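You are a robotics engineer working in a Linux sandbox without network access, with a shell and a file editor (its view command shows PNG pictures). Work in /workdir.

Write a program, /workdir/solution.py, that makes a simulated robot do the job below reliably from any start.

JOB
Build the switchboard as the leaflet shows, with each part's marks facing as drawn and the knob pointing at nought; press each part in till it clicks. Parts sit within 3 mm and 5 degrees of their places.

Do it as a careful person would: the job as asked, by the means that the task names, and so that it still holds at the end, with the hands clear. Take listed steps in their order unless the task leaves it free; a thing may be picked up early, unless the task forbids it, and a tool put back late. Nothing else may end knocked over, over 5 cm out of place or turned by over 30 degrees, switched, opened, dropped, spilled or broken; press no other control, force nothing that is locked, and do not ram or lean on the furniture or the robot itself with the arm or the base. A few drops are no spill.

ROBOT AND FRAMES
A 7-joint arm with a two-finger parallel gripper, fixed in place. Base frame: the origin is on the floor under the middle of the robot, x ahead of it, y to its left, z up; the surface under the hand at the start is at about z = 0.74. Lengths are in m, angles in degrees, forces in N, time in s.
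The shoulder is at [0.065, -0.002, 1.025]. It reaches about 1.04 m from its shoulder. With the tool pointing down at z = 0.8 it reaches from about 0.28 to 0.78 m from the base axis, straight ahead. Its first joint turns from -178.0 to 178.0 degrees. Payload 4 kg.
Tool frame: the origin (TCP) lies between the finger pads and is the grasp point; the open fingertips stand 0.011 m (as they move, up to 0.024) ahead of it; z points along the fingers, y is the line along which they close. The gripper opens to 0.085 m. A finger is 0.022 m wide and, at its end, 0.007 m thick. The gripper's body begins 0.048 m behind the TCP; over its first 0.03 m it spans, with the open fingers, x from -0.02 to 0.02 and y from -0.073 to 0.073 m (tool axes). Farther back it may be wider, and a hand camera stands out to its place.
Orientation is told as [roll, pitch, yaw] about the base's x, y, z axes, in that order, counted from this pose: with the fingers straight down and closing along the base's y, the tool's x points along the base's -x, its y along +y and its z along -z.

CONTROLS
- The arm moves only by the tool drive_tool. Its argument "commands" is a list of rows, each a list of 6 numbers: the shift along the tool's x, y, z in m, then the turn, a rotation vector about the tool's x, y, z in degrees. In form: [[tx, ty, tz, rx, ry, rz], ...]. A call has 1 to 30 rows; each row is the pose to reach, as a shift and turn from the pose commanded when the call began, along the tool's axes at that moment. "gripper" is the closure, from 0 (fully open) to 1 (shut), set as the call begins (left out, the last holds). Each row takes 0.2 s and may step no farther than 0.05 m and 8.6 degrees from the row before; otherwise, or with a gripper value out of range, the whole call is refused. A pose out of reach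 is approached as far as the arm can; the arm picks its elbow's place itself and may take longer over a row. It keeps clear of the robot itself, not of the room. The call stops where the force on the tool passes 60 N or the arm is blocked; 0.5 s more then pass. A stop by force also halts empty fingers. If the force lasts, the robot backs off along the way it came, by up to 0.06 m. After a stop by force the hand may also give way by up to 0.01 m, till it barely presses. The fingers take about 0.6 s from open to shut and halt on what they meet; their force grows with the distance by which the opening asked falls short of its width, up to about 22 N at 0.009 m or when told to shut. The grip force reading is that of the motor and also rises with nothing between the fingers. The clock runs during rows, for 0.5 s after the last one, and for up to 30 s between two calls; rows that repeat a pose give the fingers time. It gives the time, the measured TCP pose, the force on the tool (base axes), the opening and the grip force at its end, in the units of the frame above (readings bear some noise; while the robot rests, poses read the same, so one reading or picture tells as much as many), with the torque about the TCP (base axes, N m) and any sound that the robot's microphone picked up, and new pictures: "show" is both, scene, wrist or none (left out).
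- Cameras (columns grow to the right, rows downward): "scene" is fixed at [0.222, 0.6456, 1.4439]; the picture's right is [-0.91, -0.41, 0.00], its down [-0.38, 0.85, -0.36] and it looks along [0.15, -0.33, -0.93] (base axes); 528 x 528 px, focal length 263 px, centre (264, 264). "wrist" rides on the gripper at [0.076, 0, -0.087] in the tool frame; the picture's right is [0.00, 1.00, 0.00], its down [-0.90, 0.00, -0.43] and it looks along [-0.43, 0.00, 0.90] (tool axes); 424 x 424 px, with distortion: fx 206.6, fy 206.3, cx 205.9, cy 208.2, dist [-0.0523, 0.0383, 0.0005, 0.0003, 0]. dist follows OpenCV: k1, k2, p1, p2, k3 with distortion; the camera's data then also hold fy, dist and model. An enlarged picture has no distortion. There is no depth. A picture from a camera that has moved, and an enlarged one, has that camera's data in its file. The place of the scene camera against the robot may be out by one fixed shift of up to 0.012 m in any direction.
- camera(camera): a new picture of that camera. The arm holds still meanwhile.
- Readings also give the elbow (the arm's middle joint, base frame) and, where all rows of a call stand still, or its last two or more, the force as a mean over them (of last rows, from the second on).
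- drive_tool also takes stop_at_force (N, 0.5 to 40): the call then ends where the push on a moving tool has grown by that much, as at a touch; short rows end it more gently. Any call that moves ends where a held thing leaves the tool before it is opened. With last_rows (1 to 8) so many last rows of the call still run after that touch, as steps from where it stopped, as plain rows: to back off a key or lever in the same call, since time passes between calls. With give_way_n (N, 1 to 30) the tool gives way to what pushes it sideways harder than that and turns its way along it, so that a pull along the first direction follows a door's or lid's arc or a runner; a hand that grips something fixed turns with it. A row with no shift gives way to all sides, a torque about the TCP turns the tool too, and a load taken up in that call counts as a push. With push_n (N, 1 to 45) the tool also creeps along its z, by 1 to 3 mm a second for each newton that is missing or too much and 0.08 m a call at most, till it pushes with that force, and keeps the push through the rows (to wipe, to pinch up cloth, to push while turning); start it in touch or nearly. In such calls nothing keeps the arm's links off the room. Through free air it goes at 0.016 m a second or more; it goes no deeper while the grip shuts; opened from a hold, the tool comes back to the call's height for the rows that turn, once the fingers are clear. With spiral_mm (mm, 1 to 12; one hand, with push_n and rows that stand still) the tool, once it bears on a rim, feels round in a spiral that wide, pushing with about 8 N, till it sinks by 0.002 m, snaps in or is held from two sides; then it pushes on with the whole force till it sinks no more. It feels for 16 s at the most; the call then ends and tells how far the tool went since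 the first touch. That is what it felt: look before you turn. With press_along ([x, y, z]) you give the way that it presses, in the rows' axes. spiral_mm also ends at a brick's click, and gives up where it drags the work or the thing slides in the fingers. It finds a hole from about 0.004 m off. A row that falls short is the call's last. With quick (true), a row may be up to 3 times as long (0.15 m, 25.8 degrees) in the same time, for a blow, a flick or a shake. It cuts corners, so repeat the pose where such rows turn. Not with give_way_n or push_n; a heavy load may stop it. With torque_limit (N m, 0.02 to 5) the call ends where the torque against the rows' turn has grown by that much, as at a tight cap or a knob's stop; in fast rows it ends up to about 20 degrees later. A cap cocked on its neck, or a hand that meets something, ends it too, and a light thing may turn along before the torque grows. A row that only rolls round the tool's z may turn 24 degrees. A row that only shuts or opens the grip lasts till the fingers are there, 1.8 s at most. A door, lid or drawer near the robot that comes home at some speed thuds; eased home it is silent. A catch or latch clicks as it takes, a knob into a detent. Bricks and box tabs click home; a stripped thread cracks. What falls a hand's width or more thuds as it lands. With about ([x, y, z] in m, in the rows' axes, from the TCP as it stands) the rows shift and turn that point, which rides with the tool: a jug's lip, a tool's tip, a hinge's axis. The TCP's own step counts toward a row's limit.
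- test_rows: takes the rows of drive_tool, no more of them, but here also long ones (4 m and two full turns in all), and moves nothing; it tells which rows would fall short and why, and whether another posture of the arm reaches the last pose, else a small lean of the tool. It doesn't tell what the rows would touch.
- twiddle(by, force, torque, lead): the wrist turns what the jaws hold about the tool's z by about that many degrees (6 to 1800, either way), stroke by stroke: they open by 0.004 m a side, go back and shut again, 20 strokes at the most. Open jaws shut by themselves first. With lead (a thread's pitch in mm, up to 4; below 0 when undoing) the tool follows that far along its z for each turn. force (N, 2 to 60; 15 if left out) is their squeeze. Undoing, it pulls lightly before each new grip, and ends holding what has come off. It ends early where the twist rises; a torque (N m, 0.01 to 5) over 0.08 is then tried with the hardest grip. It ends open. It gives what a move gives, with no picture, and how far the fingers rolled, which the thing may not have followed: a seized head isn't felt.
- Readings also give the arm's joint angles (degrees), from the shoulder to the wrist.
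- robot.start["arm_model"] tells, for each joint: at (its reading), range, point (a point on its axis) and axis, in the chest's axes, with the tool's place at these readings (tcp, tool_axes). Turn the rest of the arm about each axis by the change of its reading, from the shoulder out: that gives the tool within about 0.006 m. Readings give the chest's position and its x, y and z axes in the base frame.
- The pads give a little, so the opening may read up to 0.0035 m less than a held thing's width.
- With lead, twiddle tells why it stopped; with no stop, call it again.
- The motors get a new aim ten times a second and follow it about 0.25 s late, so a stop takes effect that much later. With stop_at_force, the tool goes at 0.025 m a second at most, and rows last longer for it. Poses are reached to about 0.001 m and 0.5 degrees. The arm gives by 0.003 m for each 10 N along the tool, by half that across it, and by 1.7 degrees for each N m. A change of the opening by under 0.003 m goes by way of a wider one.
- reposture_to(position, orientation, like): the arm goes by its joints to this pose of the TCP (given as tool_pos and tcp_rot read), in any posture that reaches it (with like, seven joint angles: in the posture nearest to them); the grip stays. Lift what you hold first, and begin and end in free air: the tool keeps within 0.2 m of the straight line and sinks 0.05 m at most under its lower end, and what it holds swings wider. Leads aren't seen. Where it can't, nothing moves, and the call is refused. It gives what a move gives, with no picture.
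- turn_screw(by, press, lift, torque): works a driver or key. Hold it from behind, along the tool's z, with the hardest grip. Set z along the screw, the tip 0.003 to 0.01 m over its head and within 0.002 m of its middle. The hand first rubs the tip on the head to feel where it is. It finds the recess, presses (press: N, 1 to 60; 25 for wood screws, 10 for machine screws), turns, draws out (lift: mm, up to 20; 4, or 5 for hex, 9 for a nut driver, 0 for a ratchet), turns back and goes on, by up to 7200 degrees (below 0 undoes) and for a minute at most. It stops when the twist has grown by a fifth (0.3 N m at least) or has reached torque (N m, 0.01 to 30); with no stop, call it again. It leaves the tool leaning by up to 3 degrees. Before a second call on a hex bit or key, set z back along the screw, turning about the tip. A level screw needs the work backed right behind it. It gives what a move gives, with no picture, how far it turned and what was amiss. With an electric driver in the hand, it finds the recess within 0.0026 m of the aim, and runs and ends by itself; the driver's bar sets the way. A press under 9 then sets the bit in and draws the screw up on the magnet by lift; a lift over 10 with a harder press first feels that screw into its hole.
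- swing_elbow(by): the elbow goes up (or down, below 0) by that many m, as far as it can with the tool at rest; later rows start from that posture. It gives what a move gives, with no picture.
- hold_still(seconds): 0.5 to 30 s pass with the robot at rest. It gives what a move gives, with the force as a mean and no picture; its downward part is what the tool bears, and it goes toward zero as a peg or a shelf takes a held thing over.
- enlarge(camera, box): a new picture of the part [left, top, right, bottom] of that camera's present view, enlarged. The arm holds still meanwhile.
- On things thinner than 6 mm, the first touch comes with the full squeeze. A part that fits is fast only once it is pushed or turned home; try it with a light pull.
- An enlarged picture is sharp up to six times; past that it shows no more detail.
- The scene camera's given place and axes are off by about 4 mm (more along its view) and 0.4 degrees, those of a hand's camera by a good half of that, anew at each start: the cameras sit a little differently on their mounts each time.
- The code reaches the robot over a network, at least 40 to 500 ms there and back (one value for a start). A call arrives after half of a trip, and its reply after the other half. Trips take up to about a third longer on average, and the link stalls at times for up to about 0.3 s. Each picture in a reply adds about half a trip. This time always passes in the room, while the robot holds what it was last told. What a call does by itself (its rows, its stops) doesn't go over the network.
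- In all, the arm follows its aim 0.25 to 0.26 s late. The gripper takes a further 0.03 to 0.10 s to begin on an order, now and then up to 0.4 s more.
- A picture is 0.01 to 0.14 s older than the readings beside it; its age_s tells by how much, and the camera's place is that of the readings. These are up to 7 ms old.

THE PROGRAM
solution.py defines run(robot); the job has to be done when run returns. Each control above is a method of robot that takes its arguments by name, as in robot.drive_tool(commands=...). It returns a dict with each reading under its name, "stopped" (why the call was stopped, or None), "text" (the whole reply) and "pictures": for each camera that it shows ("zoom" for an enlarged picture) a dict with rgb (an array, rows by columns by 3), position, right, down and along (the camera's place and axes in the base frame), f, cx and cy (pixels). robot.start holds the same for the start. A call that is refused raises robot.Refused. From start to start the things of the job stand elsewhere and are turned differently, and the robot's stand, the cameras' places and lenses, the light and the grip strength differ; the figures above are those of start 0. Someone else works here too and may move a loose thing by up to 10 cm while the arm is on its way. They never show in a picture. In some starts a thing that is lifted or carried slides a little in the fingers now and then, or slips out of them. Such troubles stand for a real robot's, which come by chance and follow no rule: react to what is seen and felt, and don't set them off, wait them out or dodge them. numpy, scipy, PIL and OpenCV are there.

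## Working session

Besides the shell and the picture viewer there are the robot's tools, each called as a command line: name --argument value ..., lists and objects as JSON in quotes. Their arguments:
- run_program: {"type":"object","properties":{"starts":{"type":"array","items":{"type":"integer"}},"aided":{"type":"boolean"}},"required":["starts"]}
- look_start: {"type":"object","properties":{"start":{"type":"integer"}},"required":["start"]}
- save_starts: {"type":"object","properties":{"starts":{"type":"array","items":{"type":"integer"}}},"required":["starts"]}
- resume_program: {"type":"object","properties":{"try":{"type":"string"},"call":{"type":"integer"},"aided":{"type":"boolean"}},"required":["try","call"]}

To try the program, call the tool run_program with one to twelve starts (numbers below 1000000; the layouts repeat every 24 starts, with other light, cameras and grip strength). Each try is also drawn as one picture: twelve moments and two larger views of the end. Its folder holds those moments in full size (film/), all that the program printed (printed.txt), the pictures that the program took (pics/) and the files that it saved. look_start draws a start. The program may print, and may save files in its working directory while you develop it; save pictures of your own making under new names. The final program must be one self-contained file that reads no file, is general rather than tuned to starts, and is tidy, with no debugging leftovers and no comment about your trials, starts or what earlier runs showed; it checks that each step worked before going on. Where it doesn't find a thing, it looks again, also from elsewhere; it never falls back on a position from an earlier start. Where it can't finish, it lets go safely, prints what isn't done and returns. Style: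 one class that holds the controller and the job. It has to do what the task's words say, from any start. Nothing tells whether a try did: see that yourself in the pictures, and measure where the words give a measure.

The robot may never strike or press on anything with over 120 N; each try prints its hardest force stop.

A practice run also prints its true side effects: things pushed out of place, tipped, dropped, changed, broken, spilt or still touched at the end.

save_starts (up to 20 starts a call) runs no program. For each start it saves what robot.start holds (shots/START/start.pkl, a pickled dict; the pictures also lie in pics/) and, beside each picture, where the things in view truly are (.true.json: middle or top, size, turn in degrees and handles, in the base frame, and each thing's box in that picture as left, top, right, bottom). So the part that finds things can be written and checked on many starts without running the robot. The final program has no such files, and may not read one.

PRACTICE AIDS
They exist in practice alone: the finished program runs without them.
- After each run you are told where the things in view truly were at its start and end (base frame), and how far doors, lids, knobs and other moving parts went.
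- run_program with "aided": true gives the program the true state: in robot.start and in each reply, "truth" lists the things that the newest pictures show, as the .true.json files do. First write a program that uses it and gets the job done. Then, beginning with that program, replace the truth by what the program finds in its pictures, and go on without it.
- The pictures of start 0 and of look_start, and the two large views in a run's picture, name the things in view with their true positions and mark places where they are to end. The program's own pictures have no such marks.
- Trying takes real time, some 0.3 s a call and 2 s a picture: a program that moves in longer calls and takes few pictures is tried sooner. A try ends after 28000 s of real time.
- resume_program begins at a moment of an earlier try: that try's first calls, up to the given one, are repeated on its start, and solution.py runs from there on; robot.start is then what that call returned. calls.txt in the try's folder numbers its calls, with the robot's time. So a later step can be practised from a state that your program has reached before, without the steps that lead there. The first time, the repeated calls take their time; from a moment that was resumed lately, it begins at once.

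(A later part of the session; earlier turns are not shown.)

```bash
cd /workdir; cat src/0_head.py src/1_class.py
```

```text
"""Builds the switchboard of the leaflet: terminals, grid frame, modules, carrier, knob, cover.

Poses are 4x4 matrices in the base frame.  A part's own frame has its origin in the middle of
its foot, z up and y toward the edge that the leaflet draws at the top.
"""
from contextlib import suppress
from functools import lru_cache
from itertools import islice, product
from types import SimpleNamespace

import cv2
import numpy as np
from scipy.ndimage import map_coordinates
from scipy.optimize import least_squares
from scipy.spatial.transform import Rotation

MM = 0.001
TOOL_DOWN = np.diag([-1.0, 1.0, -1.0, 1.0])


def shift(x=0.0, y=0.0, z=0.0):
    pose = np.eye(4)
    pose[:3, 3] = x, y, z
    return pose


def turn(x=0.0, y=0.0, z=0.0):
    """The turn by a rotation vector in degrees."""
    pose = np.eye(4)
    pose[:3, :3] = cv2.Rodrigues(np.radians([x, y, z]))[0]
    return pose


def as_row(pose):
    """A pose as its shift and its rotation vector in degrees."""
    return np.r_[pose[:3, 3], Rotation.from_matrix(pose[:3, :3]).as_rotvec(degrees=True)]


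def from_row(row):
    return shift(*row[:3]) @ turn(*row[3:])


def inverse(pose):
    return np.linalg.inv(pose)


def apply(pose, points):
    return np.asarray(points, float) @ pose[:3, :3].T + pose[:3, 3]


def yaw_of(pose):
    return np.degrees(np.arctan2(pose[1, 0], pose[0, 0]))


def lean_of(tool):
    """How far a tool leans from pointing straight down, in degrees."""
    return np.degrees(np.arccos(np.clip(-tool[2, 2], -1, 1)))


def wrap(angle):
    return (angle + 180) % 360 - 180


def ease(share, depth):
    """A share of a way, held back at its beginning and end; at a depth of 1 it starts from rest."""
    return share - depth * np.sin(2 * np.pi * share) / (2 * np.pi)


def rect(half_x, half_y, z, x=0.0, y=0.0):
    """The corners of a level rectangle, anticlockwise; sizes are given in mm."""
    return MM * np.array([[x + half_x, y + half_y, z], [x - half_x, y + half_y, z],
                          [x - half_x, y - half_y, z], [x + half_x, y - half_y, z]])


def disc(radius, z, x=0.0, y=0.0):
    angle = np.arange(24) * np.pi / 12
    return MM * np.c_[x + radius * np.cos(angle), y + radius * np.sin(angle), np.full(24, z)]


def spread(outline, count):
    """Points spaced evenly round an outline, and the number of the side that each is on."""
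    closed = np.vstack([outline, outline[:1]])
    run = np.r_[0, np.cumsum(np.linalg.norm(np.diff(closed, axis=0), axis=1))]
    at = (np.arange(count) + 0.5) / count * run[-1]
    return np.transpose([np.interp(at, run, axis) for axis in closed.T]), np.searchsorted(run, at) - 1


def block(colours, half_x, half_y, low, top, x=0.0, y=0.0, rounded=False):
    """A piece of a body, as a box or an upright cylinder (mm); one without colours is only in the way."""
    return SimpleNamespace(colours=colours, middle=MM * np.array([x, y, (low + top) / 2]),
                           half=MM * np.array([half_x, half_y, (top - low) / 2]), rounded=rounded)


def corners(blocks):
    signs = np.array(list(product((-1, 1), repeat=3)))
    return np.vstack([piece.middle + signs * piece.half for piece in blocks])


def gap_to_blocks(blocks, points):
    """How far points lie outside of all these blocks; below 0 within one."""
    gaps = []
    for piece in blocks:
        offset = abs(points - piece.middle)
        if piece.rounded:
            offset[:, :2] = np.hypot(*offset.T[:2])[:, None] * [1, 0]
        beyond = offset - piece.half
        gaps.append(np.linalg.norm(beyond.clip(0), axis=1) + beyond.max(axis=1).clip(None, 0))
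    return np.min(gaps, axis=0)


def skin(blocks, pitch):
    """Points on the faces and edges of a body, with their normals, extents and colours.

    A point on an edge has the normals of both its faces and the way along the edge.
    """
    found = []
    for piece in blocks:
        counts = np.ceil(2 * piece.half / pitch)
        unit = np.array(list(product(*(np.r_[-1, (2 * np.arange(count) + 1) / count - 1, 1] for count in counts))))
        normals = np.trunc(unit)
        sides = np.count_nonzero(normals, axis=1)
        places = np.array([unit, unit + 0.01 * (normals == 0) * (sides == 2)[:, None]])
        keep = (sides == 1) | (sides == 2)
        if piece.rounded:
            places[..., :2] *= np.sqrt(1 - places[..., 1::-1] ** 2 / 2)
            keep &= (sides == 1) | (normals[:, 2] != 0)
        points, ahead = piece.middle + places * piece.half
        for other, axis in product(blocks, np.eye(3)):
            if other is not piece:
                keep &= gap_to_blocks([other], points + MM * normals * (axis - 0.1)) > 0
        extent = np.where(normals, 1, 2 * piece.half / counts).prod(axis=1)
        colours = np.full(len(unit), piece.colours)
        found.append([item[keep] for item in (points, normals, ahead - points, extent, colours)])
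    points, normals, along, extent, colours = (np.concatenate(item) for item in zip(*found))
    return SimpleNamespace(points=points, normals=normals, along=along, extent=extent, colours=colours,
                           on_edge=along.any(axis=1))


def patch(colours, *outlines, count=12, need=1.0):
    """Points of a part, of which a share is needed to show one of these colours."""
    points = np.vstack([spread(outline, count // len(outlines))[0] for outline in outlines])
    return colours, points.astype(np.float32), need


def edge(outline, channel, depth=0.0, hole=False, count=48):
    """An outline, with walls that deep (mm), where the channel falls from the part outward."""
    points, side = spread(outline, count)
    along = (np.roll(outline, -1, axis=0) - outline)[side]
    along /= np.linalg.norm(along, axis=1, keepdims=True)
    keep = np.linalg.norm(points[:, None] - outline, axis=2).min(axis=1) > (len(outline) == 4) * MM
    outward = np.cross(along, [0, 0, -1 if hole else 1])
    return SimpleNamespace(points=points[keep], along=along[keep], outward=outward[keep],
                           channel=np.array(channel), depth=depth * MM)


# Colour labels, as bits; SPOT (a dark print on a bright face), TINGE (faintly blue) and GREY (a dull
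# white) come on top of the others.  Then the mixes of red, green and blue in which edges are sought.
TABLE, WHITE, DARK, RED, ORANGE, YELLOW, GREEN, BLUE, BEIGE, SPOT, TINGE, GREY = (1 << i for i in range(12))
ANY = SPOT - 1
TABLE_TINT = np.array([1.12, 1.0, 0.85])
BRIGHT, DIM = (0.33, 0.34, 0.33), (-0.33, -0.34, -0.33)
WARM, COLD = (1.0, 0.0, -1.0), (-1.0, 0.0, 1.0)
GREENISH, REDDISH, BLUISH = (-1.5, 1.5, 0.0), (0.0, -0.5, -0.5), (-1.0, 0.0, 0.0)
STEEL = (-2.2, 0.0, 2.2)


def kind(size, symmetry, hull, patches, edges, crisp=1.0):
    """A kind of part: its size in mm, the turn that leaves it alike, its body, how it looks from
    above and the share of its edges that can be made out from afar."""
    return SimpleNamespace(size=MM * np.array(size), symmetry=symmetry, hull=hull, patches=patches, edges=edges,
                           crisp=crisp, blocks=[piece for piece in hull if piece.colours],
                           colours=np.bitwise_or.reduce([piece.colours for piece in hull]))


def module(width, top, symmetry, face, marks):
    half = width / 2
    return kind((width, 44.6, top), symmetry,
                [block(WHITE | SPOT | RED | YELLOW | BLUE, half, 22.3, 25, 35),
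                 block(DARK | GREY, half - 1.5, 20, 0, 25), block(0, 8.5, 10, 30, top)],
                [patch(WHITE, rect(half - 1.3, 21, 35), count=20, need=0.8),
                 patch(ANY - WHITE, rect(half + 6, 28.5, 35), count=20, need=0.7), *face],
                [edge(rect(half, 22.4, 35), BRIGHT, 8.2, count=64), *marks])


def terminal(colour, channel):
    return kind((48, 14, 16), 180, [block(colour, 24, 7, 0, 10), block(YELLOW | ORANGE, 21.7, 4.8, 10, 16)],
                [patch(YELLOW | ORANGE, rect(20, 3.6, 16), count=20, need=0.6),
                 patch(colour, rect(23, 6, 10), count=24, need=0.4),
                 patch(ANY & ~(YELLOW | ORANGE | colour), rect(30, 13, 6), count=20, need=0.7)],
                [edge(rect(24, 7, 11), channel, 8), edge(rect(21.9, 4.85, 16.2), WARM, 5),
                 *(edge(disc(2.8, 16.6, 8.8 * screw), COLD, count=8) for screw in range(-2, 3))], 0.7)


def bars(colours, half_x, half_y, low, top, window_x, window_y):
    """The blocks of a plate with two windows."""
    end, rail = (half_x - window_x) / 2, (half_y - 37.5 - window_y) / 2
    return [block(colours, window_x, 37.5 - window_y, low, top),
            *(block(colours, end, half_y, low, top, side * (half_x - end)) for side in (-1, 1)),
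            *(block(colours, window_x, rail, low, top, 0, side * (half_y - rail)) for side in (-1, 1))]


def plate(half_x, half_y, top, rim, window, wall):
    """The edges of a plate with a rim that deep and two windows with walls that deep."""
    return [edge(rect(half_x, half_y, top), STEEL, rim, count=96),
            *(edge(rect(*window, top, 0, y), STEEL, wall, hole=True) for y in (-37.5, 37.5))]


def leaflet():
    """An A3 sheet that leans back by 30 degrees, with the room under it as a flight of steps."""
    def line(start, end):
        return apply(shift(y=-0.1) @ turn(x=-30), MM * np.array([(x, 0, up) for x, up in (start, end)]))

    patches = []
    for colours, inward in ((WHITE | SPOT | BEIGE, 6), (ANY - WHITE - BEIGE, -6)):
        patches += [patch(colours, line((-200, inward), (200, inward)), count=31, need=0.8),
                    *(patch(colours, line((x, 15), (x, 110)), count=11, need=0.8) for x in (inward - 210, 210 - inward))]
    steps = [block(ANY | SPOT, 213, 103 - 4.6 * step, 16 * step, 16 * step + 16, 0, 4.6 * step) for step in range(16)]
    return kind((426, 206, 256), 360, steps, patches, [])


SOCKET_PINS = ((3.9, 0, 11.4), (2.7, -9.5, -9), (2.7, 9.5, -9))
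KINDS = {
    "blue terminal": terminal(BLUE | TINGE, COLD),
    "green terminal": terminal(GREEN, GREENISH),
    "regulator": module(
        44.4, 44, 360,
        [patch(SPOT, rect(1.8, 1, 35, -16, 17.5)), patch(WHITE, disc(12, 35)),
         patch(WHITE, *(disc(1, 35, x, y) for x, y in ((16, 17.5), (-17.5, -16), (17.5, 16), (16, -17.5))))],
        [edge(rect(3.5, 2.5, 35.6, -15.5, 17.4), DIM, count=24)]),
    "socket": module(
        44.4, 35, 360,
        [*(patch(SPOT, disc(1.2, 35, x, y), count=6) for _, x, y in SOCKET_PINS),
         patch(WHITE, *(disc(1.5, 35, x, -y) for _, x, y in SOCKET_PINS))],
        [edge(disc(radius, 35.5, x, y), DIM, count=12) for radius, x, y in SOCKET_PINS]),
    "rocker": module(
        22, 39, 360, [patch(SPOT, rect(4, 0.8, 36.5, 0, 14.4)), patch(WHITE, rect(2, 11, 37, 0, -5))],
        [edge(rect(6, 2, 36.4, 0, 14.1), DIM, count=32)]),
    "usb": module(
        22, 35, 360, [patch(BLUE, rect(6, 1.8, 35, 0, -14.5)), patch(SPOT | BLUE, rect(2, 6, 35, 0, 4.5))],
        [edge(rect(8, 3.5, 35.6, 0, -14.5), BLUISH, count=24),
         edge(rect(3.5, 7.5, 35.5, 0, 4.5), DIM, count=24)]),
    "bell push": module(
        22, 40, 180,
        [patch(YELLOW | ORANGE, disc(6, 40)), patch(WHITE, rect(6, 2, 35, 0, 17), rect(6, 2, 35, 0, -17))],
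        [edge(disc(8.35, 39.4), WARM, 4.1, count=32)]),
    "indicator": module(
        22, 38, 180, [patch(RED, rect(6.5, 16, 37.5), count=20)],
        [edge(rect(8.45, 17.95, 37.1), REDDISH, 2.5)]),
    "fuse module": module(
        22, 35, 180,
        [patch(SPOT, rect(2.5, 11, 35), count=20, need=0.8),
         patch(WHITE, rect(6, 1.5, 35, 0, 17.5), rect(6, 1.5, 35, 0, -17.5))],
        [edge(rect(4.9, 13, 35.2), DIM, count=32)]),
    "fuse carrier": kind(
        (14, 30, 24), 180, [block(ORANGE, 7, 15, 14, 24), block(DARK | YELLOW, 4, 12.5, 0, 14)],
        [patch(ORANGE, rect(5.5, 13.5, 23), count=20), patch(ANY - ORANGE, rect(11, 19, 20), count=20, need=0.8)],
        [edge(rect(6.9, 14.7, 24.6), WARM, 9.8)]),
    "knob": kind(
        (30, 30, 16), 360, [block(DARK, 15, 15, 0, 16, rounded=True), block(WHITE, 1, 5, 16, 17, 0, 8.5)],
        [patch(DARK, disc(13, 16), count=20, need=0.9), patch(DARK, rect(6, 3, 16, 0, -5)),
         patch(WHITE, rect(0.3, 3.5, 16, 0, 8.5), count=8), patch(ANY - DARK, disc(21, 8), count=20, need=0.6)],
        [edge(disc(14.55, 15.5), DIM, 16.3), edge(rect(1, 5, 17.2, 0, 8.5), BRIGHT, count=32)]),
    "frame": kind(
        (236, 152, 10), 360,
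        [*bars(DARK | GREY, 118, 76, 0, 10, 89.5, 20.5), *(block(0, 69, 2, 0, 10, 0, y) for y in (-56, -19, 19, 56))],
        [patch(DARK, rect(111, 70, 10), count=32), patch(DARK, rect(85, 10, 10), count=16),
         patch(ANY - DARK, rect(78, 10, 10, 0, 37.5), rect(78, 10, 10, 0, -37.5), count=32, need=0.7),
         patch(ANY - DARK, rect(127, 85, 10), count=32), patch(RED, rect(3, 1.5, 10, 0, 65), count=8)],
        plate(118.2, 76.2, 9.6, 4, (89.3, 20.2), 9.6), 0.8),
    "cover": kind(
        (246, 163, 17), 180, [*bars(DARK, 123, 81.5, 0, 7, 91, 23.2), block(DARK | WHITE, 60, 6, 7, 17)],
        [patch(DARK, rect(115, 74, 7), count=32), patch(DARK, rect(82, 11, 7), count=16, need=0.6),
         patch(ANY - DARK, rect(80, 13, 7, 0, 37.5), rect(80, 13, 7, 0, -37.5), count=32),
         patch(ANY - DARK, rect(132, 90, 7), count=32), patch(DARK, rect(3, 1.5, 10, 0, 65), count=8),
         patch(DARK, rect(3, 1.5, 10, 0, -65), count=8)],
        [*plate(122.7, 81.4, 7, 1.5, (90.6, 23.1), 1.2), edge(rect(59.5, 5.8, 17), BRIGHT)], 0.75),
    "box": kind(
        (236, 152, 45), 360,
        [block(BEIGE | TABLE | SPOT, 118, 76, 0, 4),
         *(block(ANY - YELLOW - ORANGE, 27.4, 10.4, 4, 7.7, x) for x in (-50, 50)),
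         *(piece for side in (-1, 1) for piece in (
             block(ANY, 118, 1.8, 0, 45, 0, side * 74.2), block(ANY, 1.8, 76, 0, 45, side * 116.2),
             block(ANY, 10, 12, 0, 8, side * 127)))],
        [patch(WHITE | BEIGE, rect(116, 74, 45), count=32, need=0.6),
         patch(WHITE | BEIGE, rect(90, 30, 4), count=16, need=0.7),
         patch(TABLE, rect(128, 86, 40), count=32, need=0.7),
         patch(GREEN | SPOT | DARK, rect(26, 9, 7, -50), count=20, need=0.4),
         patch(BLUE | SPOT | DARK, rect(26, 9, 7, 50), count=20, need=0.4)],
        [edge(rect(118, 76, 44.8), BRIGHT, np.inf, count=96),
         *(edge(rect(27.4, 10.35, 7.7, x), BLUISH, 3.7) for x in (-50, 50))]),
    "leaflet": leaflet(),
}


def grip(width, low, top, x=0.0, y=0.0, across=0.0, tilt=None, short=0.0):
    """A way to pinch a part at (x, y), from its low to its top height (mm), along its y turned by
    "across".  With a tilt it serves to put the part in, leaning by that much at the most; the
    part is then let go so far short of its seat (mm), as the fingertips would meet the board."""
    return SimpleNamespace(width=width * MM, low=low * MM, top=top * MM, tilt=tilt, short=short * MM,
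                           place=shift(x * MM, y * MM) @ turn(z=across))


def end_bar_grips(width, middle, thick):
    return [grip(width, 1.2, thick, x, y, 90) for x in (-middle, middle) for y in (-37.5, 37.5)]


GRIPS = {name: [grip(44.6, 16, 35, tilt=16, short=10.4), grip(part.size[0] / MM, 16, 35, across=90),
                grip(44.6, 16, 35)]
         for name, part in KINDS.items()}
GRIPS["blue terminal"] = GRIPS["green terminal"] = [
    grip(14, 4.4, 10, tilt=8), grip(48, 4.4, 10, across=90, tilt=4),
    grip(14, 1.5, 10), grip(48, 1.5, 10, across=90)]
GRIPS["fuse carrier"] = [grip(30, 8, 24, tilt=16, short=7), grip(30, 8, 24), grip(14, 8, 24, across=90)]
GRIPS["knob"] = [*(grip(30, 3, 16, across=angle, tilt=16) for angle in range(0, 180, 30)),
                 *(grip(30, 2, 16, across=angle) for angle in range(0, 180, 30))]
GRIPS["frame"] = [grip(42, 1.2, 10, tilt=24), *end_bar_grips(28.5, 103.75, 10)]
GRIPS["cover"] = [*(grip(12, 8.2, 17, x, tilt=12, short=4) for x in (0, -20, 20)), grip(12, 8.2, 17),
                  *end_bar_grips(32, 107, 7)]

# For pressing a part home: the opening of the fingers and the height at which their tips meet it (mm).
# They straddle the regulator's shaft and the bell's button, and bear on a rocker over its pivot.
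PRESS = {name: (0, part.size[2] / MM) for name, part in KINDS.items()}
PRESS.update({"regulator": (26, 35), "bell push": (26, 35), "rocker": (0, 37)})

# The leaflet's steps: each part with the place of its foot on the board and the height from which
# it is lowered there (mm).  The board's x runs from the green seat to the blue one.
SLOT, UPPER, LOWER, SEATED = 22.5, 37.5, -37.5, 23.6
STEPS = [
    ("blue terminal", (50, 0, 4), 14), ("green terminal", (-50, 0, 4), 14),
    ("frame", (0, 0, 39), 54),
    *((name, (slot * SLOT, row, SEATED), 68) for name, slot, row in (
        ("regulator", 1, UPPER), ("socket", -3, UPPER), ("socket", 3, LOWER),
        ("rocker", -1.5, UPPER), ("rocker", -0.5, UPPER), ("rocker", 2.5, UPPER), ("rocker", 3.5, UPPER),
        ("rocker", 1.5, LOWER), ("usb", 0.5, LOWER), ("usb", -0.5, LOWER),
        ("bell push", -1.5, LOWER), ("indicator", -2.5, LOWER), ("fuse module", -3.5, LOWER))),
    ("fuse carrier", (-3.5 * SLOT, LOWER, SEATED + 21), 68), ("knob", (SLOT, UPPER, SEATED + 35), 76),
    ("cover", (0, 0, 49), 82)]
MODULES = {name for name, place, _ in STEPS if place[2] == SEATED}

# The parts that may click though they are out of true, and so are looked at in their seats.
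CHECKED = ("knob", "cover")

# How high over the table the plates lie when they are loose on the box.
ON_BOX = {"frame": 0.045, "cover": 0.05}

# The gripper's reach ahead of the TCP and its closure, both by its opening.
TIP = (MM * np.array([21, 34, 47, 60, 85]), MM * np.array([24, 23, 21.4, 19, 11]))
CLOSURE = (MM * np.array([0, 21.4, 34.4, 47.3, 60.4, 85.3]), (1, 0.75, 0.6, 0.45, 0.3, 0))
WRIST = [block(0, 53, 46, -150, -76, -6), block(0, 35, 27, -130, -72, 70), block(0, 72, 56, -310, -150, 16)]


def gripper(opening):
    """The fingers and the palm as blocks in the tool frame."""
    tip, gap = np.interp(opening, *TIP) / MM, opening / MM / 2
    return [block(0, 20, 73, -78, -48),
            *(block(0, half, thick / 2, tip - end, tip - begin, 0, side * (gap + thick / 2)) for side in (-1, 1)
              for begin, end, half, thick in ((0, 18, 11, 7.5), (18, 38, 11, 15), (38, 62, 20, 30)))]


@lru_cache(maxsize=None)
def hand_points(opening):
    """Points on the hand and wrist in the tool frame, closest together at the fingertips."""
    pieces = gripper(opening) + WRIST
    return np.vstack([corners(pieces), *(skin([piece], 5.5 * MM - 0.12 * piece.middle[2]).points for piece in pieces)])


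@lru_cache(maxsize=None)
def part_points(name):
    """Points along the edges of a part."""
    body = skin(KINDS[name].hull, 12 * MM)
    return body.points[body.on_edge]


# Skews (degrees) and offsets (mm) for grips on parts that stand awkwardly.
AWKWARD = ((0, 0), (0, 8), (0, -8), (20, 0), (-20, 0), (35, 0), (-35, 0), (35, 8), (-35, 8), (35, -8), (-35, -8))

# The ways a part can be left, by how far it is tipped (degrees): upright, so that it rights itself,
# on a side, on an end, upside down.
RESTS = ((0, turn()), *((abs(angle), turn(x=angle)) for angle in (20, -20, 90, -90, 180)),
         (90, turn(y=90)), (90, turn(y=-90)))

ELBOW = (18, 141)
JOINT_ROOM = np.array([170, 120, 120, 145, 150, 112, 165])
SIGHT = np.radians(8)

# Heights over the table: of the fingertips on their way and before a grasp, and of a carried part.
TRAVEL, POISED, CARRIED = 0.125, 0.052, 0.085

# For a fallen part: how far the tool may lean (degrees), and from how far it comes along its own axis.
LEAN, RUN_UP = 62, 0.045

# On the board's axes: the table's half length, near and far edge, and where the camera looks to see
# all of the table.
BENCH = (0.64, -0.39, 0.42)
SURVEY = ((-0.14, -0.24), (-0.42, -0.24), (-0.48, 0), (-0.42, 0.22), (-0.22, 0), (-0.14, 0.2),
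          (0.14, 0.2), (0.22, 0), (0.42, 0.22), (0.48, 0), (0.42, -0.24), (0.14, -0.24))


class Switchboard:
    """Drives the arm, reads its pictures and does the job."""

    def __init__(self, robot):
        self.robot = robot
        self.errors = (RuntimeError, ValueError, robot.Refused)
        self.snaps = self.pops = 0
        self.shut = False
        self.read(robot.start)
        self.aim = self.tool
        self.load_arm_model(robot.start)
        self.mount = inverse(self.tool) @ self.camera_pose(robot.start["pictures"]["wrist"])
        self.mount_error = np.eye(4)
        self.table_colour = None
        self.table = 0.74
        self.board = None
        self.random = np.random.default_rng(0)
        self.scenery = []
        self.loose = []
        self.fitted = []
```

```bash
cd /workdir; cat src/2_arm.py src/3_cam.py src/4_fit.py
```

```text
    # ------------------------------------------------------------------ arm

    def read(self, reply):
        """Takes in the readings of a reply."""
        self.reply = reply
        self.tool = shift(*reply["tool_pos"])
        self.tool[:3, :3] = Rotation.from_euler("xyz", reply["tcp_rot"], degrees=True).as_matrix()
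        self.tool = self.tool @ TOOL_DOWN
        self.width = reply["grip_width"]
        return self.listen(reply)

    def listen(self, reply):
        """Counts the clicks of parts that go home and the pops of those that come loose."""
        if reply.get("heard"): log("  heard", repr(reply["heard"]))
        self.snaps += str(reply.get("heard")).count("snap")
        self.pops += str(reply.get("heard")).count("pop")
        return reply

    def load_arm_model(self, start):
        """Puts the arm's joint axes and its tool into the base frame."""
        model = start["arm_model"]
        chest = shift(*start["chest position"])
        chest[:3, :3] = np.transpose(start["chest axes"])
        axes = np.array(model["axis"]) @ chest[:3, :3].T
        tool = shift(*model["tcp"])
        tool[:3, :3] = Rotation.from_matrix(np.transpose(model["tool_axes"])).as_matrix()
        self.arm = SimpleNamespace(
            at=np.radians(model["at"]), points=apply(chest, model["point"]), tool=chest @ tool,
            axes=axes / np.linalg.norm(axes, axis=1, keepdims=True))
        self.hub = self.arm.points[0, :2]

    def forward(self, joints):
        """The tool's pose and the Jacobian at these joint angles (radians)."""
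        pose, points, axes = np.eye(4), [], []
        for point, axis, angle in zip(self.arm.points, self.arm.axes, joints - self.arm.at):
            points.append(apply(pose, point))
            axes.append(pose[:3, :3] @ axis)
            link = turn(*np.degrees(axis * angle))
            link[:3, 3] = point - link[:3, :3] @ point
            pose = pose @ link
        pose = pose @ self.arm.tool
        return pose, np.vstack([np.cross(axes, pose[:3, 3] - points).T, np.transpose(axes)])

    def posture(self, pose):
        """Elbow-up joint angles (degrees) that reach the pose with room to spare, or None."""
        bearing, _, _, twist, _, _ = self.polar(pose)
        joints = np.radians([bearing, 50, 0, 70, 0, 60, twist])
        weight = np.array([1, 1, 1, 0.3, 0.3, 0.3])
        for _ in range(25):
            now, jacobian = self.forward(joints)
            error = weight * np.r_[pose[:3, 3] - now[:3, 3],
                                   cv2.Rodrigues(pose[:3, :3] @ now[:3, :3].T)[0].ravel()]
            if np.linalg.norm(error) < 0.5 * MM:
                joints = np.degrees(joints)
                fits = ELBOW[0] < joints[3] < ELBOW[1] and np.all(abs(joints) < JOINT_ROOM)
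                return joints if fits else None
            jacobian = weight[:, None] * jacobian
            jacobian[:, 2] *= 0.2
            step = jacobian.T @ np.linalg.solve(jacobian @ jacobian.T + 1e-4 * np.eye(6), error)
            step[2] *= 0.2
            joints = joints + step * min(1.0, 0.4 / abs(step).max())
            joints[3] = max(joints[3], 0.1)
        return None

    def polar(self, pose):
        """A tool pose as bearing, radius, height, twist and lean (sideways, inward).

        At a twist of 0 the hand camera is on the far side and the last joint in mid range.
        """
        x, y = pose[:2, 3] - self.hub
        bearing = np.degrees(np.arctan2(y, x))
        local = turn(z=-bearing) @ pose
        axis = np.cross([0, 0, -1], local[:3, 2])
        lean = np.degrees(axis / np.sinc(np.arccos(np.clip(-local[2, 2], -1, 1)) / np.pi))
        twist = yaw_of(turn(*-lean) @ local)
        return np.array([bearing, np.hypot(x, y), pose[2, 3], twist, lean[0], lean[1]])

    def from_polar(self, bearing, radius, height, twist, sideways, inward):
        return (shift(*self.hub) @ turn(z=bearing) @ shift(radius, 0, height)
                @ turn(sideways, inward) @ turn(z=twist + 180) @ TOOL_DOWN)

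    def drive(self, poses, **options):
        """Runs through tool poses; ends early, with the reply, where a call is stopped."""
        for first in range(0, len(poses), 30):
            chunk = poses[first:first + 30]
            rows = [as_row(inverse(self.aim) @ pose).tolist() for pose in chunk]
            reply = self.read(self.robot.drive_tool(commands=rows, **options))
            self.aim = chunk[-1]
            miss = as_row(inverse(self.aim) @ self.tool)
            if reply["stopped"] or np.linalg.norm(miss[:3]) > 8 * MM or np.linalg.norm(miss[3:]) > 2:
                if not options: log("  MISS", reply["stopped"], " ".join("%.3f" % v for v in miss), " | ".join(l for l in reply["text"].split("\n") if ":" not in l[:16])[:300], reply["joint angles"])
                self.aim = self.tool
                break
        return reply

    @staticmethod
    def leg(start, goal, step=0.04):
        """Poses along the straight line between two tool poses."""
        row = as_row(inverse(start) @ goal)
        count = int(max(np.linalg.norm(row[:3]) / step, np.linalg.norm(row[3:]) / 7.5)) + 1
        return [start @ from_row(row * (i + 1) / count) for i in range(count)]

    def move(self, goal, step=0.04, **options):
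        return self.drive(self.leg(self.aim, goal, step), **options)

    def swing(self, name, start, goal, hold, slack):
        """Tool poses that carry a part round the robot, tipping it no more than its goal asks, or None."""
        first, last = (self.polar(shift(*pose[:3, 3]) @ TOOL_DOWN)[:3] for pose in (start, goal))
        change = goal @ inverse(start)
        spin = (self.polar(goal @ hold) - self.polar(start @ hold))[[0, 3]].sum()
        spin += wrap(np.degrees(2 * np.arctan2(*Rotation.from_matrix(change[:3, :3]).as_quat()[2:])) - spin)
        tip = as_row(turn(z=-spin) @ change)[3:]

        def at(share, inward):
            bearing, radius, height = first + (last - first) * share
            pose = turn(z=spin * share) @ turn(*tip * share) @ start
            pose[:3, 3] = apply(shift(*self.hub) @ turn(z=bearing), [radius - inward, 0, height])
            return pose @ hold

        return self.pace(at, np.vstack([hand_points(0.085), apply(inverse(hold), part_points(name))]), slack)

    def arc(self, goal):
        """Tool poses that lead the empty hand round the robot to a pose, or None."""
        first = self.polar(self.aim)
        change = self.polar(goal) - first
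        return self.pace(lambda share, inward: self.from_polar(*first + change * share - inward * np.eye(6)[1]),
                         hand_points(0.085), 2 * MM)

    def pace(self, at, body, slack):
        """Spaces poses along a path, easing in and out, or gives None.

        The path bows inward till it is in reach and the body (points in the tool frame) comes no
        closer to the scenery, but for the slack, than it is at the path's ends.
        """
        for bow in (0, 0.04, 0.08, 0.13, 0.18, 0.24):
            def bowed(share):
                return at(ease(share, 4 * bow), bow * np.sin(np.pi * share))

            if any(self.posture(bowed(share)) is None for share in np.arange(1, 9) / 8):
                continue
            gaps = [self.gaps_to(self.scenery, apply(bowed(share), body)).min() for share in np.arange(49) / 48]
            if min(gaps) > min(gaps[0], gaps[-1]) - slack:
                for count in range(2, 200, 2):
                    poses = [bowed(ease(share, 0.7 - 2 * bow)) for share in np.arange(count + 1) / count]
                    steps = np.array([as_row(inverse(a) @ b) for a, b in zip(poses, poses[1:])])
                    if np.linalg.norm(steps.reshape(-1, 2, 3) / [[0.045], [8.2]], axis=2).max() < 1:
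                        return poses[1:]
        return None

    def reposture(self, pose, like=None):
        """Goes by the joints to a pose; this also pins down what the arm is aiming at."""
        like = self.posture(pose) if like is None else like
        if like is None:
            raise RuntimeError("a pose is out of reach")
        angles = Rotation.from_matrix((pose @ TOOL_DOWN)[:3, :3]).as_euler("xyz", degrees=True)
        try:
            self.read(self.robot.reposture_to(position=pose[:3, 3].tolist(), orientation=angles.tolist(),
                                              like=[float(angle) for angle in like]))
            self.aim = self.tool if self.reply["stopped"] else pose
            if self.reply["stopped"]: log("  STOP", self.reply["stopped"])
        except self.robot.Refused:
            log("  REFUSED", __import__("sys").exc_info()[1])
            self.move(pose, 0.02)

    def settle(self, pose):
        """Goes exactly to a pose close by, keeping the posture."""
        self.reposture(pose, self.reply["joint angles"])

    def lifted(self, tool):
        """A tool pose moved straight up or down till the fingertips are at the height for travel."""
        return shift(z=self.table + TRAVEL - apply(tool, [0, 0, TIP[1][0]])[2]) @ tool

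    def rise(self):
        if self.lifted(self.aim)[2, 3] > self.aim[2, 3] + 0.01:
            self.move(self.lifted(self.aim), 0.025)

    def travel(self, pose):
        """Takes the empty hand to a pose, over all that is on the table."""
        self.rise()
        path = self.arc(pose)
        if path is not None:
            self.drive(path)
        self.reposture(pose)

    def open_to(self, width):
        self.shut = width == 0
        self.drive([self.aim], gripper=float(np.interp(width, *CLOSURE)))

    # ------------------------------------------------------------------ camera

    @staticmethod
    def camera_pose(picture):
        pose = shift(*picture["position"])
        axes = np.transpose([picture["right"], picture["down"], picture["along"]])
        pose[:3, :3] = Rotation.from_matrix(axes).as_matrix()
        return pose

    def look(self, point, radius):
        """An enlarged picture of the hand camera that shows this much round a point."""
        lens = self.robot.start["pictures"]["wrist"]
        size = lens["rgb"].shape[0]
        x, y, depth = apply(inverse(self.tool @ self.mount), point)
        half = int(np.clip(lens["f"] * radius / depth, size / 12 + 1, size / 2))
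        left, top = (int(np.clip(centre + lens["f"] * offset / depth - half, 0, size - 2 * half))
                     for centre, offset in ((lens["cx"], x), (lens["cy"], y)))
        box = [left, top, left + 2 * half, top + 2 * half]
        return self.as_view(self.listen(self.robot.enlarge(camera="wrist", box=box))["pictures"]["zoom"])

    def as_view(self, picture):
        """A picture with its camera, white-balanced and labelled by colour; 0 marks the gripper."""
        told = self.camera_pose(picture)
        view = SimpleNamespace(told=told, pose=told @ self.mount_error, f=picture["f"],
                               centre=np.array([picture["cx"], picture["cy"]]) - 0.5)
        rgb = np.asarray(picture["rgb"], np.float32)
        hidden = np.zeros(rgb.shape[:2], np.uint8)
        for piece in gripper(self.width):
            piece.half += 0.7 * MM
            outline = self.project(view, apply(self.tool, corners([piece])))
            cv2.fillConvexPoly(hidden, cv2.convexHull(outline.round().astype(np.int32)), 1)
        if self.table_colour is None:
            self.table_colour = np.median(rgb[hidden == 0], axis=0)
        view.rgb = (rgb * (100 * TABLE_TINT / self.table_colour)).astype(np.float32)
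        distance = (view.pose[2, 3] - self.table - 0.03) / max(-view.pose[2, 2], 0.3)
        view.labels = self.label(view.rgb, hidden == 0, int(0.007 * view.f / distance) * 2 + 1)
        return view

    @staticmethod
    def label(rgb, seen, spot):
        """Labels the pixels by colour; prints up to so many pixels wide count as spots."""
        smooth = cv2.GaussianBlur(rgb, (0, 0), 0.6)
        hue, saturation, value = cv2.split(cv2.cvtColor(smooth, cv2.COLOR_RGB2HSV))
        wood = (hue > 12) & (hue < 44) & (saturation > 0.14) & (saturation < 0.42)
        shade = (hue > 12) & (hue < 60) & (saturation > 0.25) & (saturation < 0.68) & (value < 40)
        bare = wood & seen & (hue < 37) & (value < 170)
        shrunk = cv2.resize(np.dstack([value * bare, bare]).astype(np.float32), (53, 53),
                            interpolation=cv2.INTER_AREA)
        total, share = cv2.split(cv2.resize(cv2.GaussianBlur(shrunk, (0, 0), 6), value.shape[::-1]))
        light = value / ((total + 11) / (share + 0.1))
        beige = (hue >= 44) & (hue < 80) & (saturation > 0.13) & (saturation < 0.42) & (value > 40)
        vivid = (saturation > 0.3) & (value > 14)
        labels = np.select(
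            [~seen, (wood & (light < 1.4)) | shade, beige, vivid & ((hue < 12) | (hue > 330)),
             vivid & (hue < 31), vivid & (hue < 70), vivid & (hue < 170), vivid & (hue < 260),
             light > 1.2],
            [0, TABLE, BEIGE, RED, ORANGE, YELLOW, GREEN, BLUE, WHITE], DARK)
        grey = smooth.mean(axis=2)
        face = cv2.morphologyEx(grey, cv2.MORPH_CLOSE, np.ones((spot, spot), np.uint8))
        printed = seen & (labels != BLUE) & (grey < 0.72 * face) & (face / value.clip(1) * light > 1.1)
        tinged = seen & (hue > 190) & (hue < 300) & (saturation > 0.08)
        dull = (labels == WHITE) & (light < 1.6)
        return (np.where(printed, labels & ~WHITE | SPOT, labels) | TINGE * tinged | GREY * dull).astype(np.uint16)

    @staticmethod
    def project(view, points, camera=None):
        local = apply(inverse(view.pose if camera is None else camera), points)
        return view.centre + view.f * local[..., :2] / np.maximum(local[..., 2:], 1e-3)

    def viewpoint(self, point, distance, sideways=0.0, outward=0.0):
        """A tool pose from which the camera looks down on a point, clear of the fingers."""
        x, y = point[:2] - self.hub
        sight = np.array([-np.sin(SIGHT), 0, np.cos(SIGHT)])
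        for lean in np.arange(outward, 60, 4):
            pose = self.from_polar(np.degrees(np.arctan2(y, x)), 0, 0, 0, sideways, -lean)
            pose[:3, 3] = point - pose[:3, :3] @ (distance * sight + self.mount[:3, 3])
            gap = self.gaps_to(self.scenery, apply(pose, hand_points(0.085))).min()
            if gap > 15 * MM and self.posture(pose) is not None:
                return pose
        return None

    # ------------------------------------------------------------------ recognising parts

    def likeness(self, view, name, centres, yaws):
        """How well the colours fit an upright part at each centre and yaw, 0 to 1."""
        camera = inverse(view.pose)
        middles = apply(camera, centres).astype(np.float32)[:, None, None]
        turns = np.array([camera[:3, :3] @ turn(z=yaw)[:3, :3] for yaw in yaws], np.float32)
        labels = np.pad(view.labels, 1)
        scores = np.ones((len(centres), len(yaws)), np.float32)
        for colours, points, need in KINDS[name].patches:
            local = middles + np.einsum("yij,pj->ypi", turns, points)
            column, row = (np.clip(local[..., axis] / local[..., 2] * view.f + view.centre[axis] + 1.5,
                                   0, len(labels) - 1).astype(np.int32) for axis in (0, 1))
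            shown = labels[row, column]
            seen = np.count_nonzero(shown, axis=2)
            share = np.count_nonzero(shown & colours, axis=2) / np.maximum(seen, 0.6 * len(points))
            scores *= 0.8 * np.minimum(share / need, 1) + 0.2 * share
        return scores

    def match(self, view, name, centres, pitch, least):
        """Where such parts show near these centres, which are a pitch apart: (score, pose) each."""
        part = KINDS[name]
        yaw_step = np.degrees(1.3 * pitch / (np.hypot(*part.size[:2]) / 2))
        yaws = np.arange(0, part.symmetry, yaw_step)
        found = []
        if len(centres) == 0:
            return found
        scores = np.vstack([self.likeness(view, name, centres[i:i + 400], yaws) for i in range(0, len(centres), 400)])
        while scores.max() > 0.3 * least and len(found) < 12:
            at, turned = np.unravel_index(scores.argmax(), scores.shape)
            scores[np.linalg.norm(centres - centres[at], axis=1) < 0.7 * min(part.size[:2])] = 0
            near = self.lattice(centres[at], 1.4 * pitch, pitch / 3)
            near_yaws = yaws[turned] + yaw_step * np.linspace(-1.5, 1.5, 10)
            fine = self.likeness(view, name, near, near_yaws)
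            places, turns = np.nonzero(fine > 0.97 * fine.max())
            pose = shift(*near[places].mean(axis=0)) @ turn(z=near_yaws[turns].mean())
            found.append((float(fine.max()), pose))
        return sorted((hit for hit in found if hit[0] > least), key=lambda hit: -hit[0])

    @staticmethod
    def lattice(centre, radius, pitch):
        steps = pitch * np.arange(-int(radius / pitch), int(radius / pitch) + 1)
        x, y = np.meshgrid(steps, steps)
        return centre + np.c_[x.ravel(), y.ravel(), np.zeros(x.size)]

    def labels_at(self, view, points, layer=None):
        """The picture's labels, or the values of one of its padded layers, where these points show."""
        column, row = np.moveaxis(np.clip(self.project(view, points) + 1.5, 0, len(view.labels) + 1), -1, 0)
        return (np.pad(view.labels, 1) if layer is None else layer)[row.astype(int), column.astype(int)]

    def detect(self, view, name, centre, radius, least=0.5):
        """All parts of a kind that stand within a radius of a point, at its height."""
        size = KINDS[name].size
        large = size[0] > 0.1
        pitch = (5 if large else 2) * MM
        centres = self.lattice(centre, radius, pitch)
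        top = centres + [0, 0, min(size[2], 35 * MM) - 2 * MM]
        if large:
            keep = (self.labels_at(view, top) & (WHITE | BEIGE if name == "box" else WHITE | DARK)) > 0
        else:
            keep = self.labels_at(view, top) > TABLE
            centres, top = centres[keep], top[keep]
            ring = self.labels_at(view, top[:, None] + disc(np.hypot(*size[:2]) / 2 / MM + 6, -8))
            keep = np.count_nonzero(ring & TABLE, axis=1) >= 6
        return self.match(view, name, centres[keep], pitch, least)

    # ------------------------------------------------------------------ measuring by edges

    def trace(self, view, outline, pose, reach):
        """Seeks an outline's edge within reach (mm) of where the pose puts it.

        Gives the points that are in sight, the pixel found for each, the edge's normal there
        (scaled to turn pixels into mm) and whether an edge was found.
        """
        sight = apply(inverse(pose), view.pose[:3, 3]) - outline.points
        facing = np.sum(sight * outline.outward, axis=1) / sight[:, 2]
        wall = facing * min(outline.depth, 1.0)
        plain = (wall < 0.3 * MM) | ((wall > 1.5 * MM) & np.isfinite(outline.depth))
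        points = (outline.points - np.outer(wall > 0.3 * MM, [0, 0, min(outline.depth, 1.0)]))[plain]
        pixels = self.project(view, apply(pose, points))
        along, outward = (self.project(view, apply(pose, points + MM * way[plain])) - pixels
                          for way in (outline.along, outline.outward))
        along /= np.linalg.norm(along, axis=1, keepdims=True)
        normal = along[:, ::-1] * [1, -1]
        normal *= np.sign(np.sum(normal * outward, axis=1, keepdims=True))
        scale = view.f * MM / apply(inverse(view.pose) @ pose, points)[:, 2]
        span = reach * scale.mean() + 2 if len(points) else 2
        steps = np.arange(-int(2 * span), int(2 * span) + 1) / 2
        lines = pixels[:, None] + normal[:, None] * steps[:, None]
        column, row = np.moveaxis(np.clip(lines + 1.5, 0, len(view.labels) + 1).astype(int), -1, 0)
        shown = np.pad(view.labels, 1)[row, column] > 0
        image = cv2.GaussianBlur(view.rgb @ outline.channel.astype(np.float32), (0, 0), 0.8)
        profile = sum(map_coordinates(image, (lines + side * along[:, None]).T[::-1], order=1, mode="nearest").T
                      for side in (-1.5, 0, 1.5)) / 3
        fall = np.pad(profile[:, :-4] - profile[:, 4:], ((0, 0), (2, 2))) * shown
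        peak = np.clip((fall * (1 - 0.5 * (steps / span) ** 2)).argmax(axis=1), 2, len(steps) - 3)
        before, at, after = (fall[np.arange(len(peak)), peak + side] for side in (-2, 0, 2))
        offset = steps[peak] + np.clip(0.5 * (before - after) / np.minimum(before - 2 * at + after, -1e-6), -1, 1)
        found = (at > 3) & (before > 0) & (after > 0) & (at >= np.maximum(before, after))
        keep = shown[:, len(steps) // 2 - 3:len(steps) // 2 + 4].all(axis=1)
        return (points[keep], (pixels + normal * offset[:, None])[keep],
                (normal / scale[:, None])[keep], found[keep])

    def fit(self, views, name, pose, slack, reaches=(2.5, 1.2, 0.6), mount_slack=(0,) * 6):
        """Fits a part's edges to pictures; gives its pose and the share of the edges that agree.

        The slack tells how far the pose may be out, as a row in the part's own axes; with a mount
        slack the error of the camera's mount is fitted too.
        """
        slack = np.r_[slack, mount_slack]
        free = np.nonzero(slack)[0]
        middle = shift(z=0.8 * KINDS[name].size[2])
        mount_error = self.mount_error

        def unpack(guess):
            row = np.zeros(12)
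            row[free] = guess * slack[free]
            return pose @ middle @ from_row(row[:6]) @ inverse(middle), mount_error @ from_row(row[6:])

        def misses(guess):
            placed, error = unpack(guess)
            return np.concatenate([
                np.sum((self.project(view, apply(placed, points), view.told @ error) - pixels) * normal, 1)[found]
                for view, (points, pixels, normal, found) in traces])

        guess = np.zeros(len(free))
        for reach in reaches:
            placed, error = unpack(guess)
            for view in views:
                view.pose = view.told @ error
            traces = [(view, [np.concatenate(part) for part in zip(*(
                self.trace(view, outline, placed, reach) for outline in KINDS[name].edges))]) for view in views]
            guess = least_squares(lambda guess: np.r_[misses(guess), 0.15 * guess], guess, loss="soft_l1"
                                  if reach > 2 else "cauchy", f_scale=0.25 * reach, max_nfev=25).x
        placed, self.mount_error = unpack(guess)
        sought = sum(len(points) for _, (points, *_) in traces)
        pixel = np.median(np.concatenate([np.linalg.norm(normal, axis=1) for _, (_, _, normal, _) in traces]))
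        return placed, np.count_nonzero(abs(misses(guess)) < 0.35 + 0.4 * pixel) / max(sought, 20)
```

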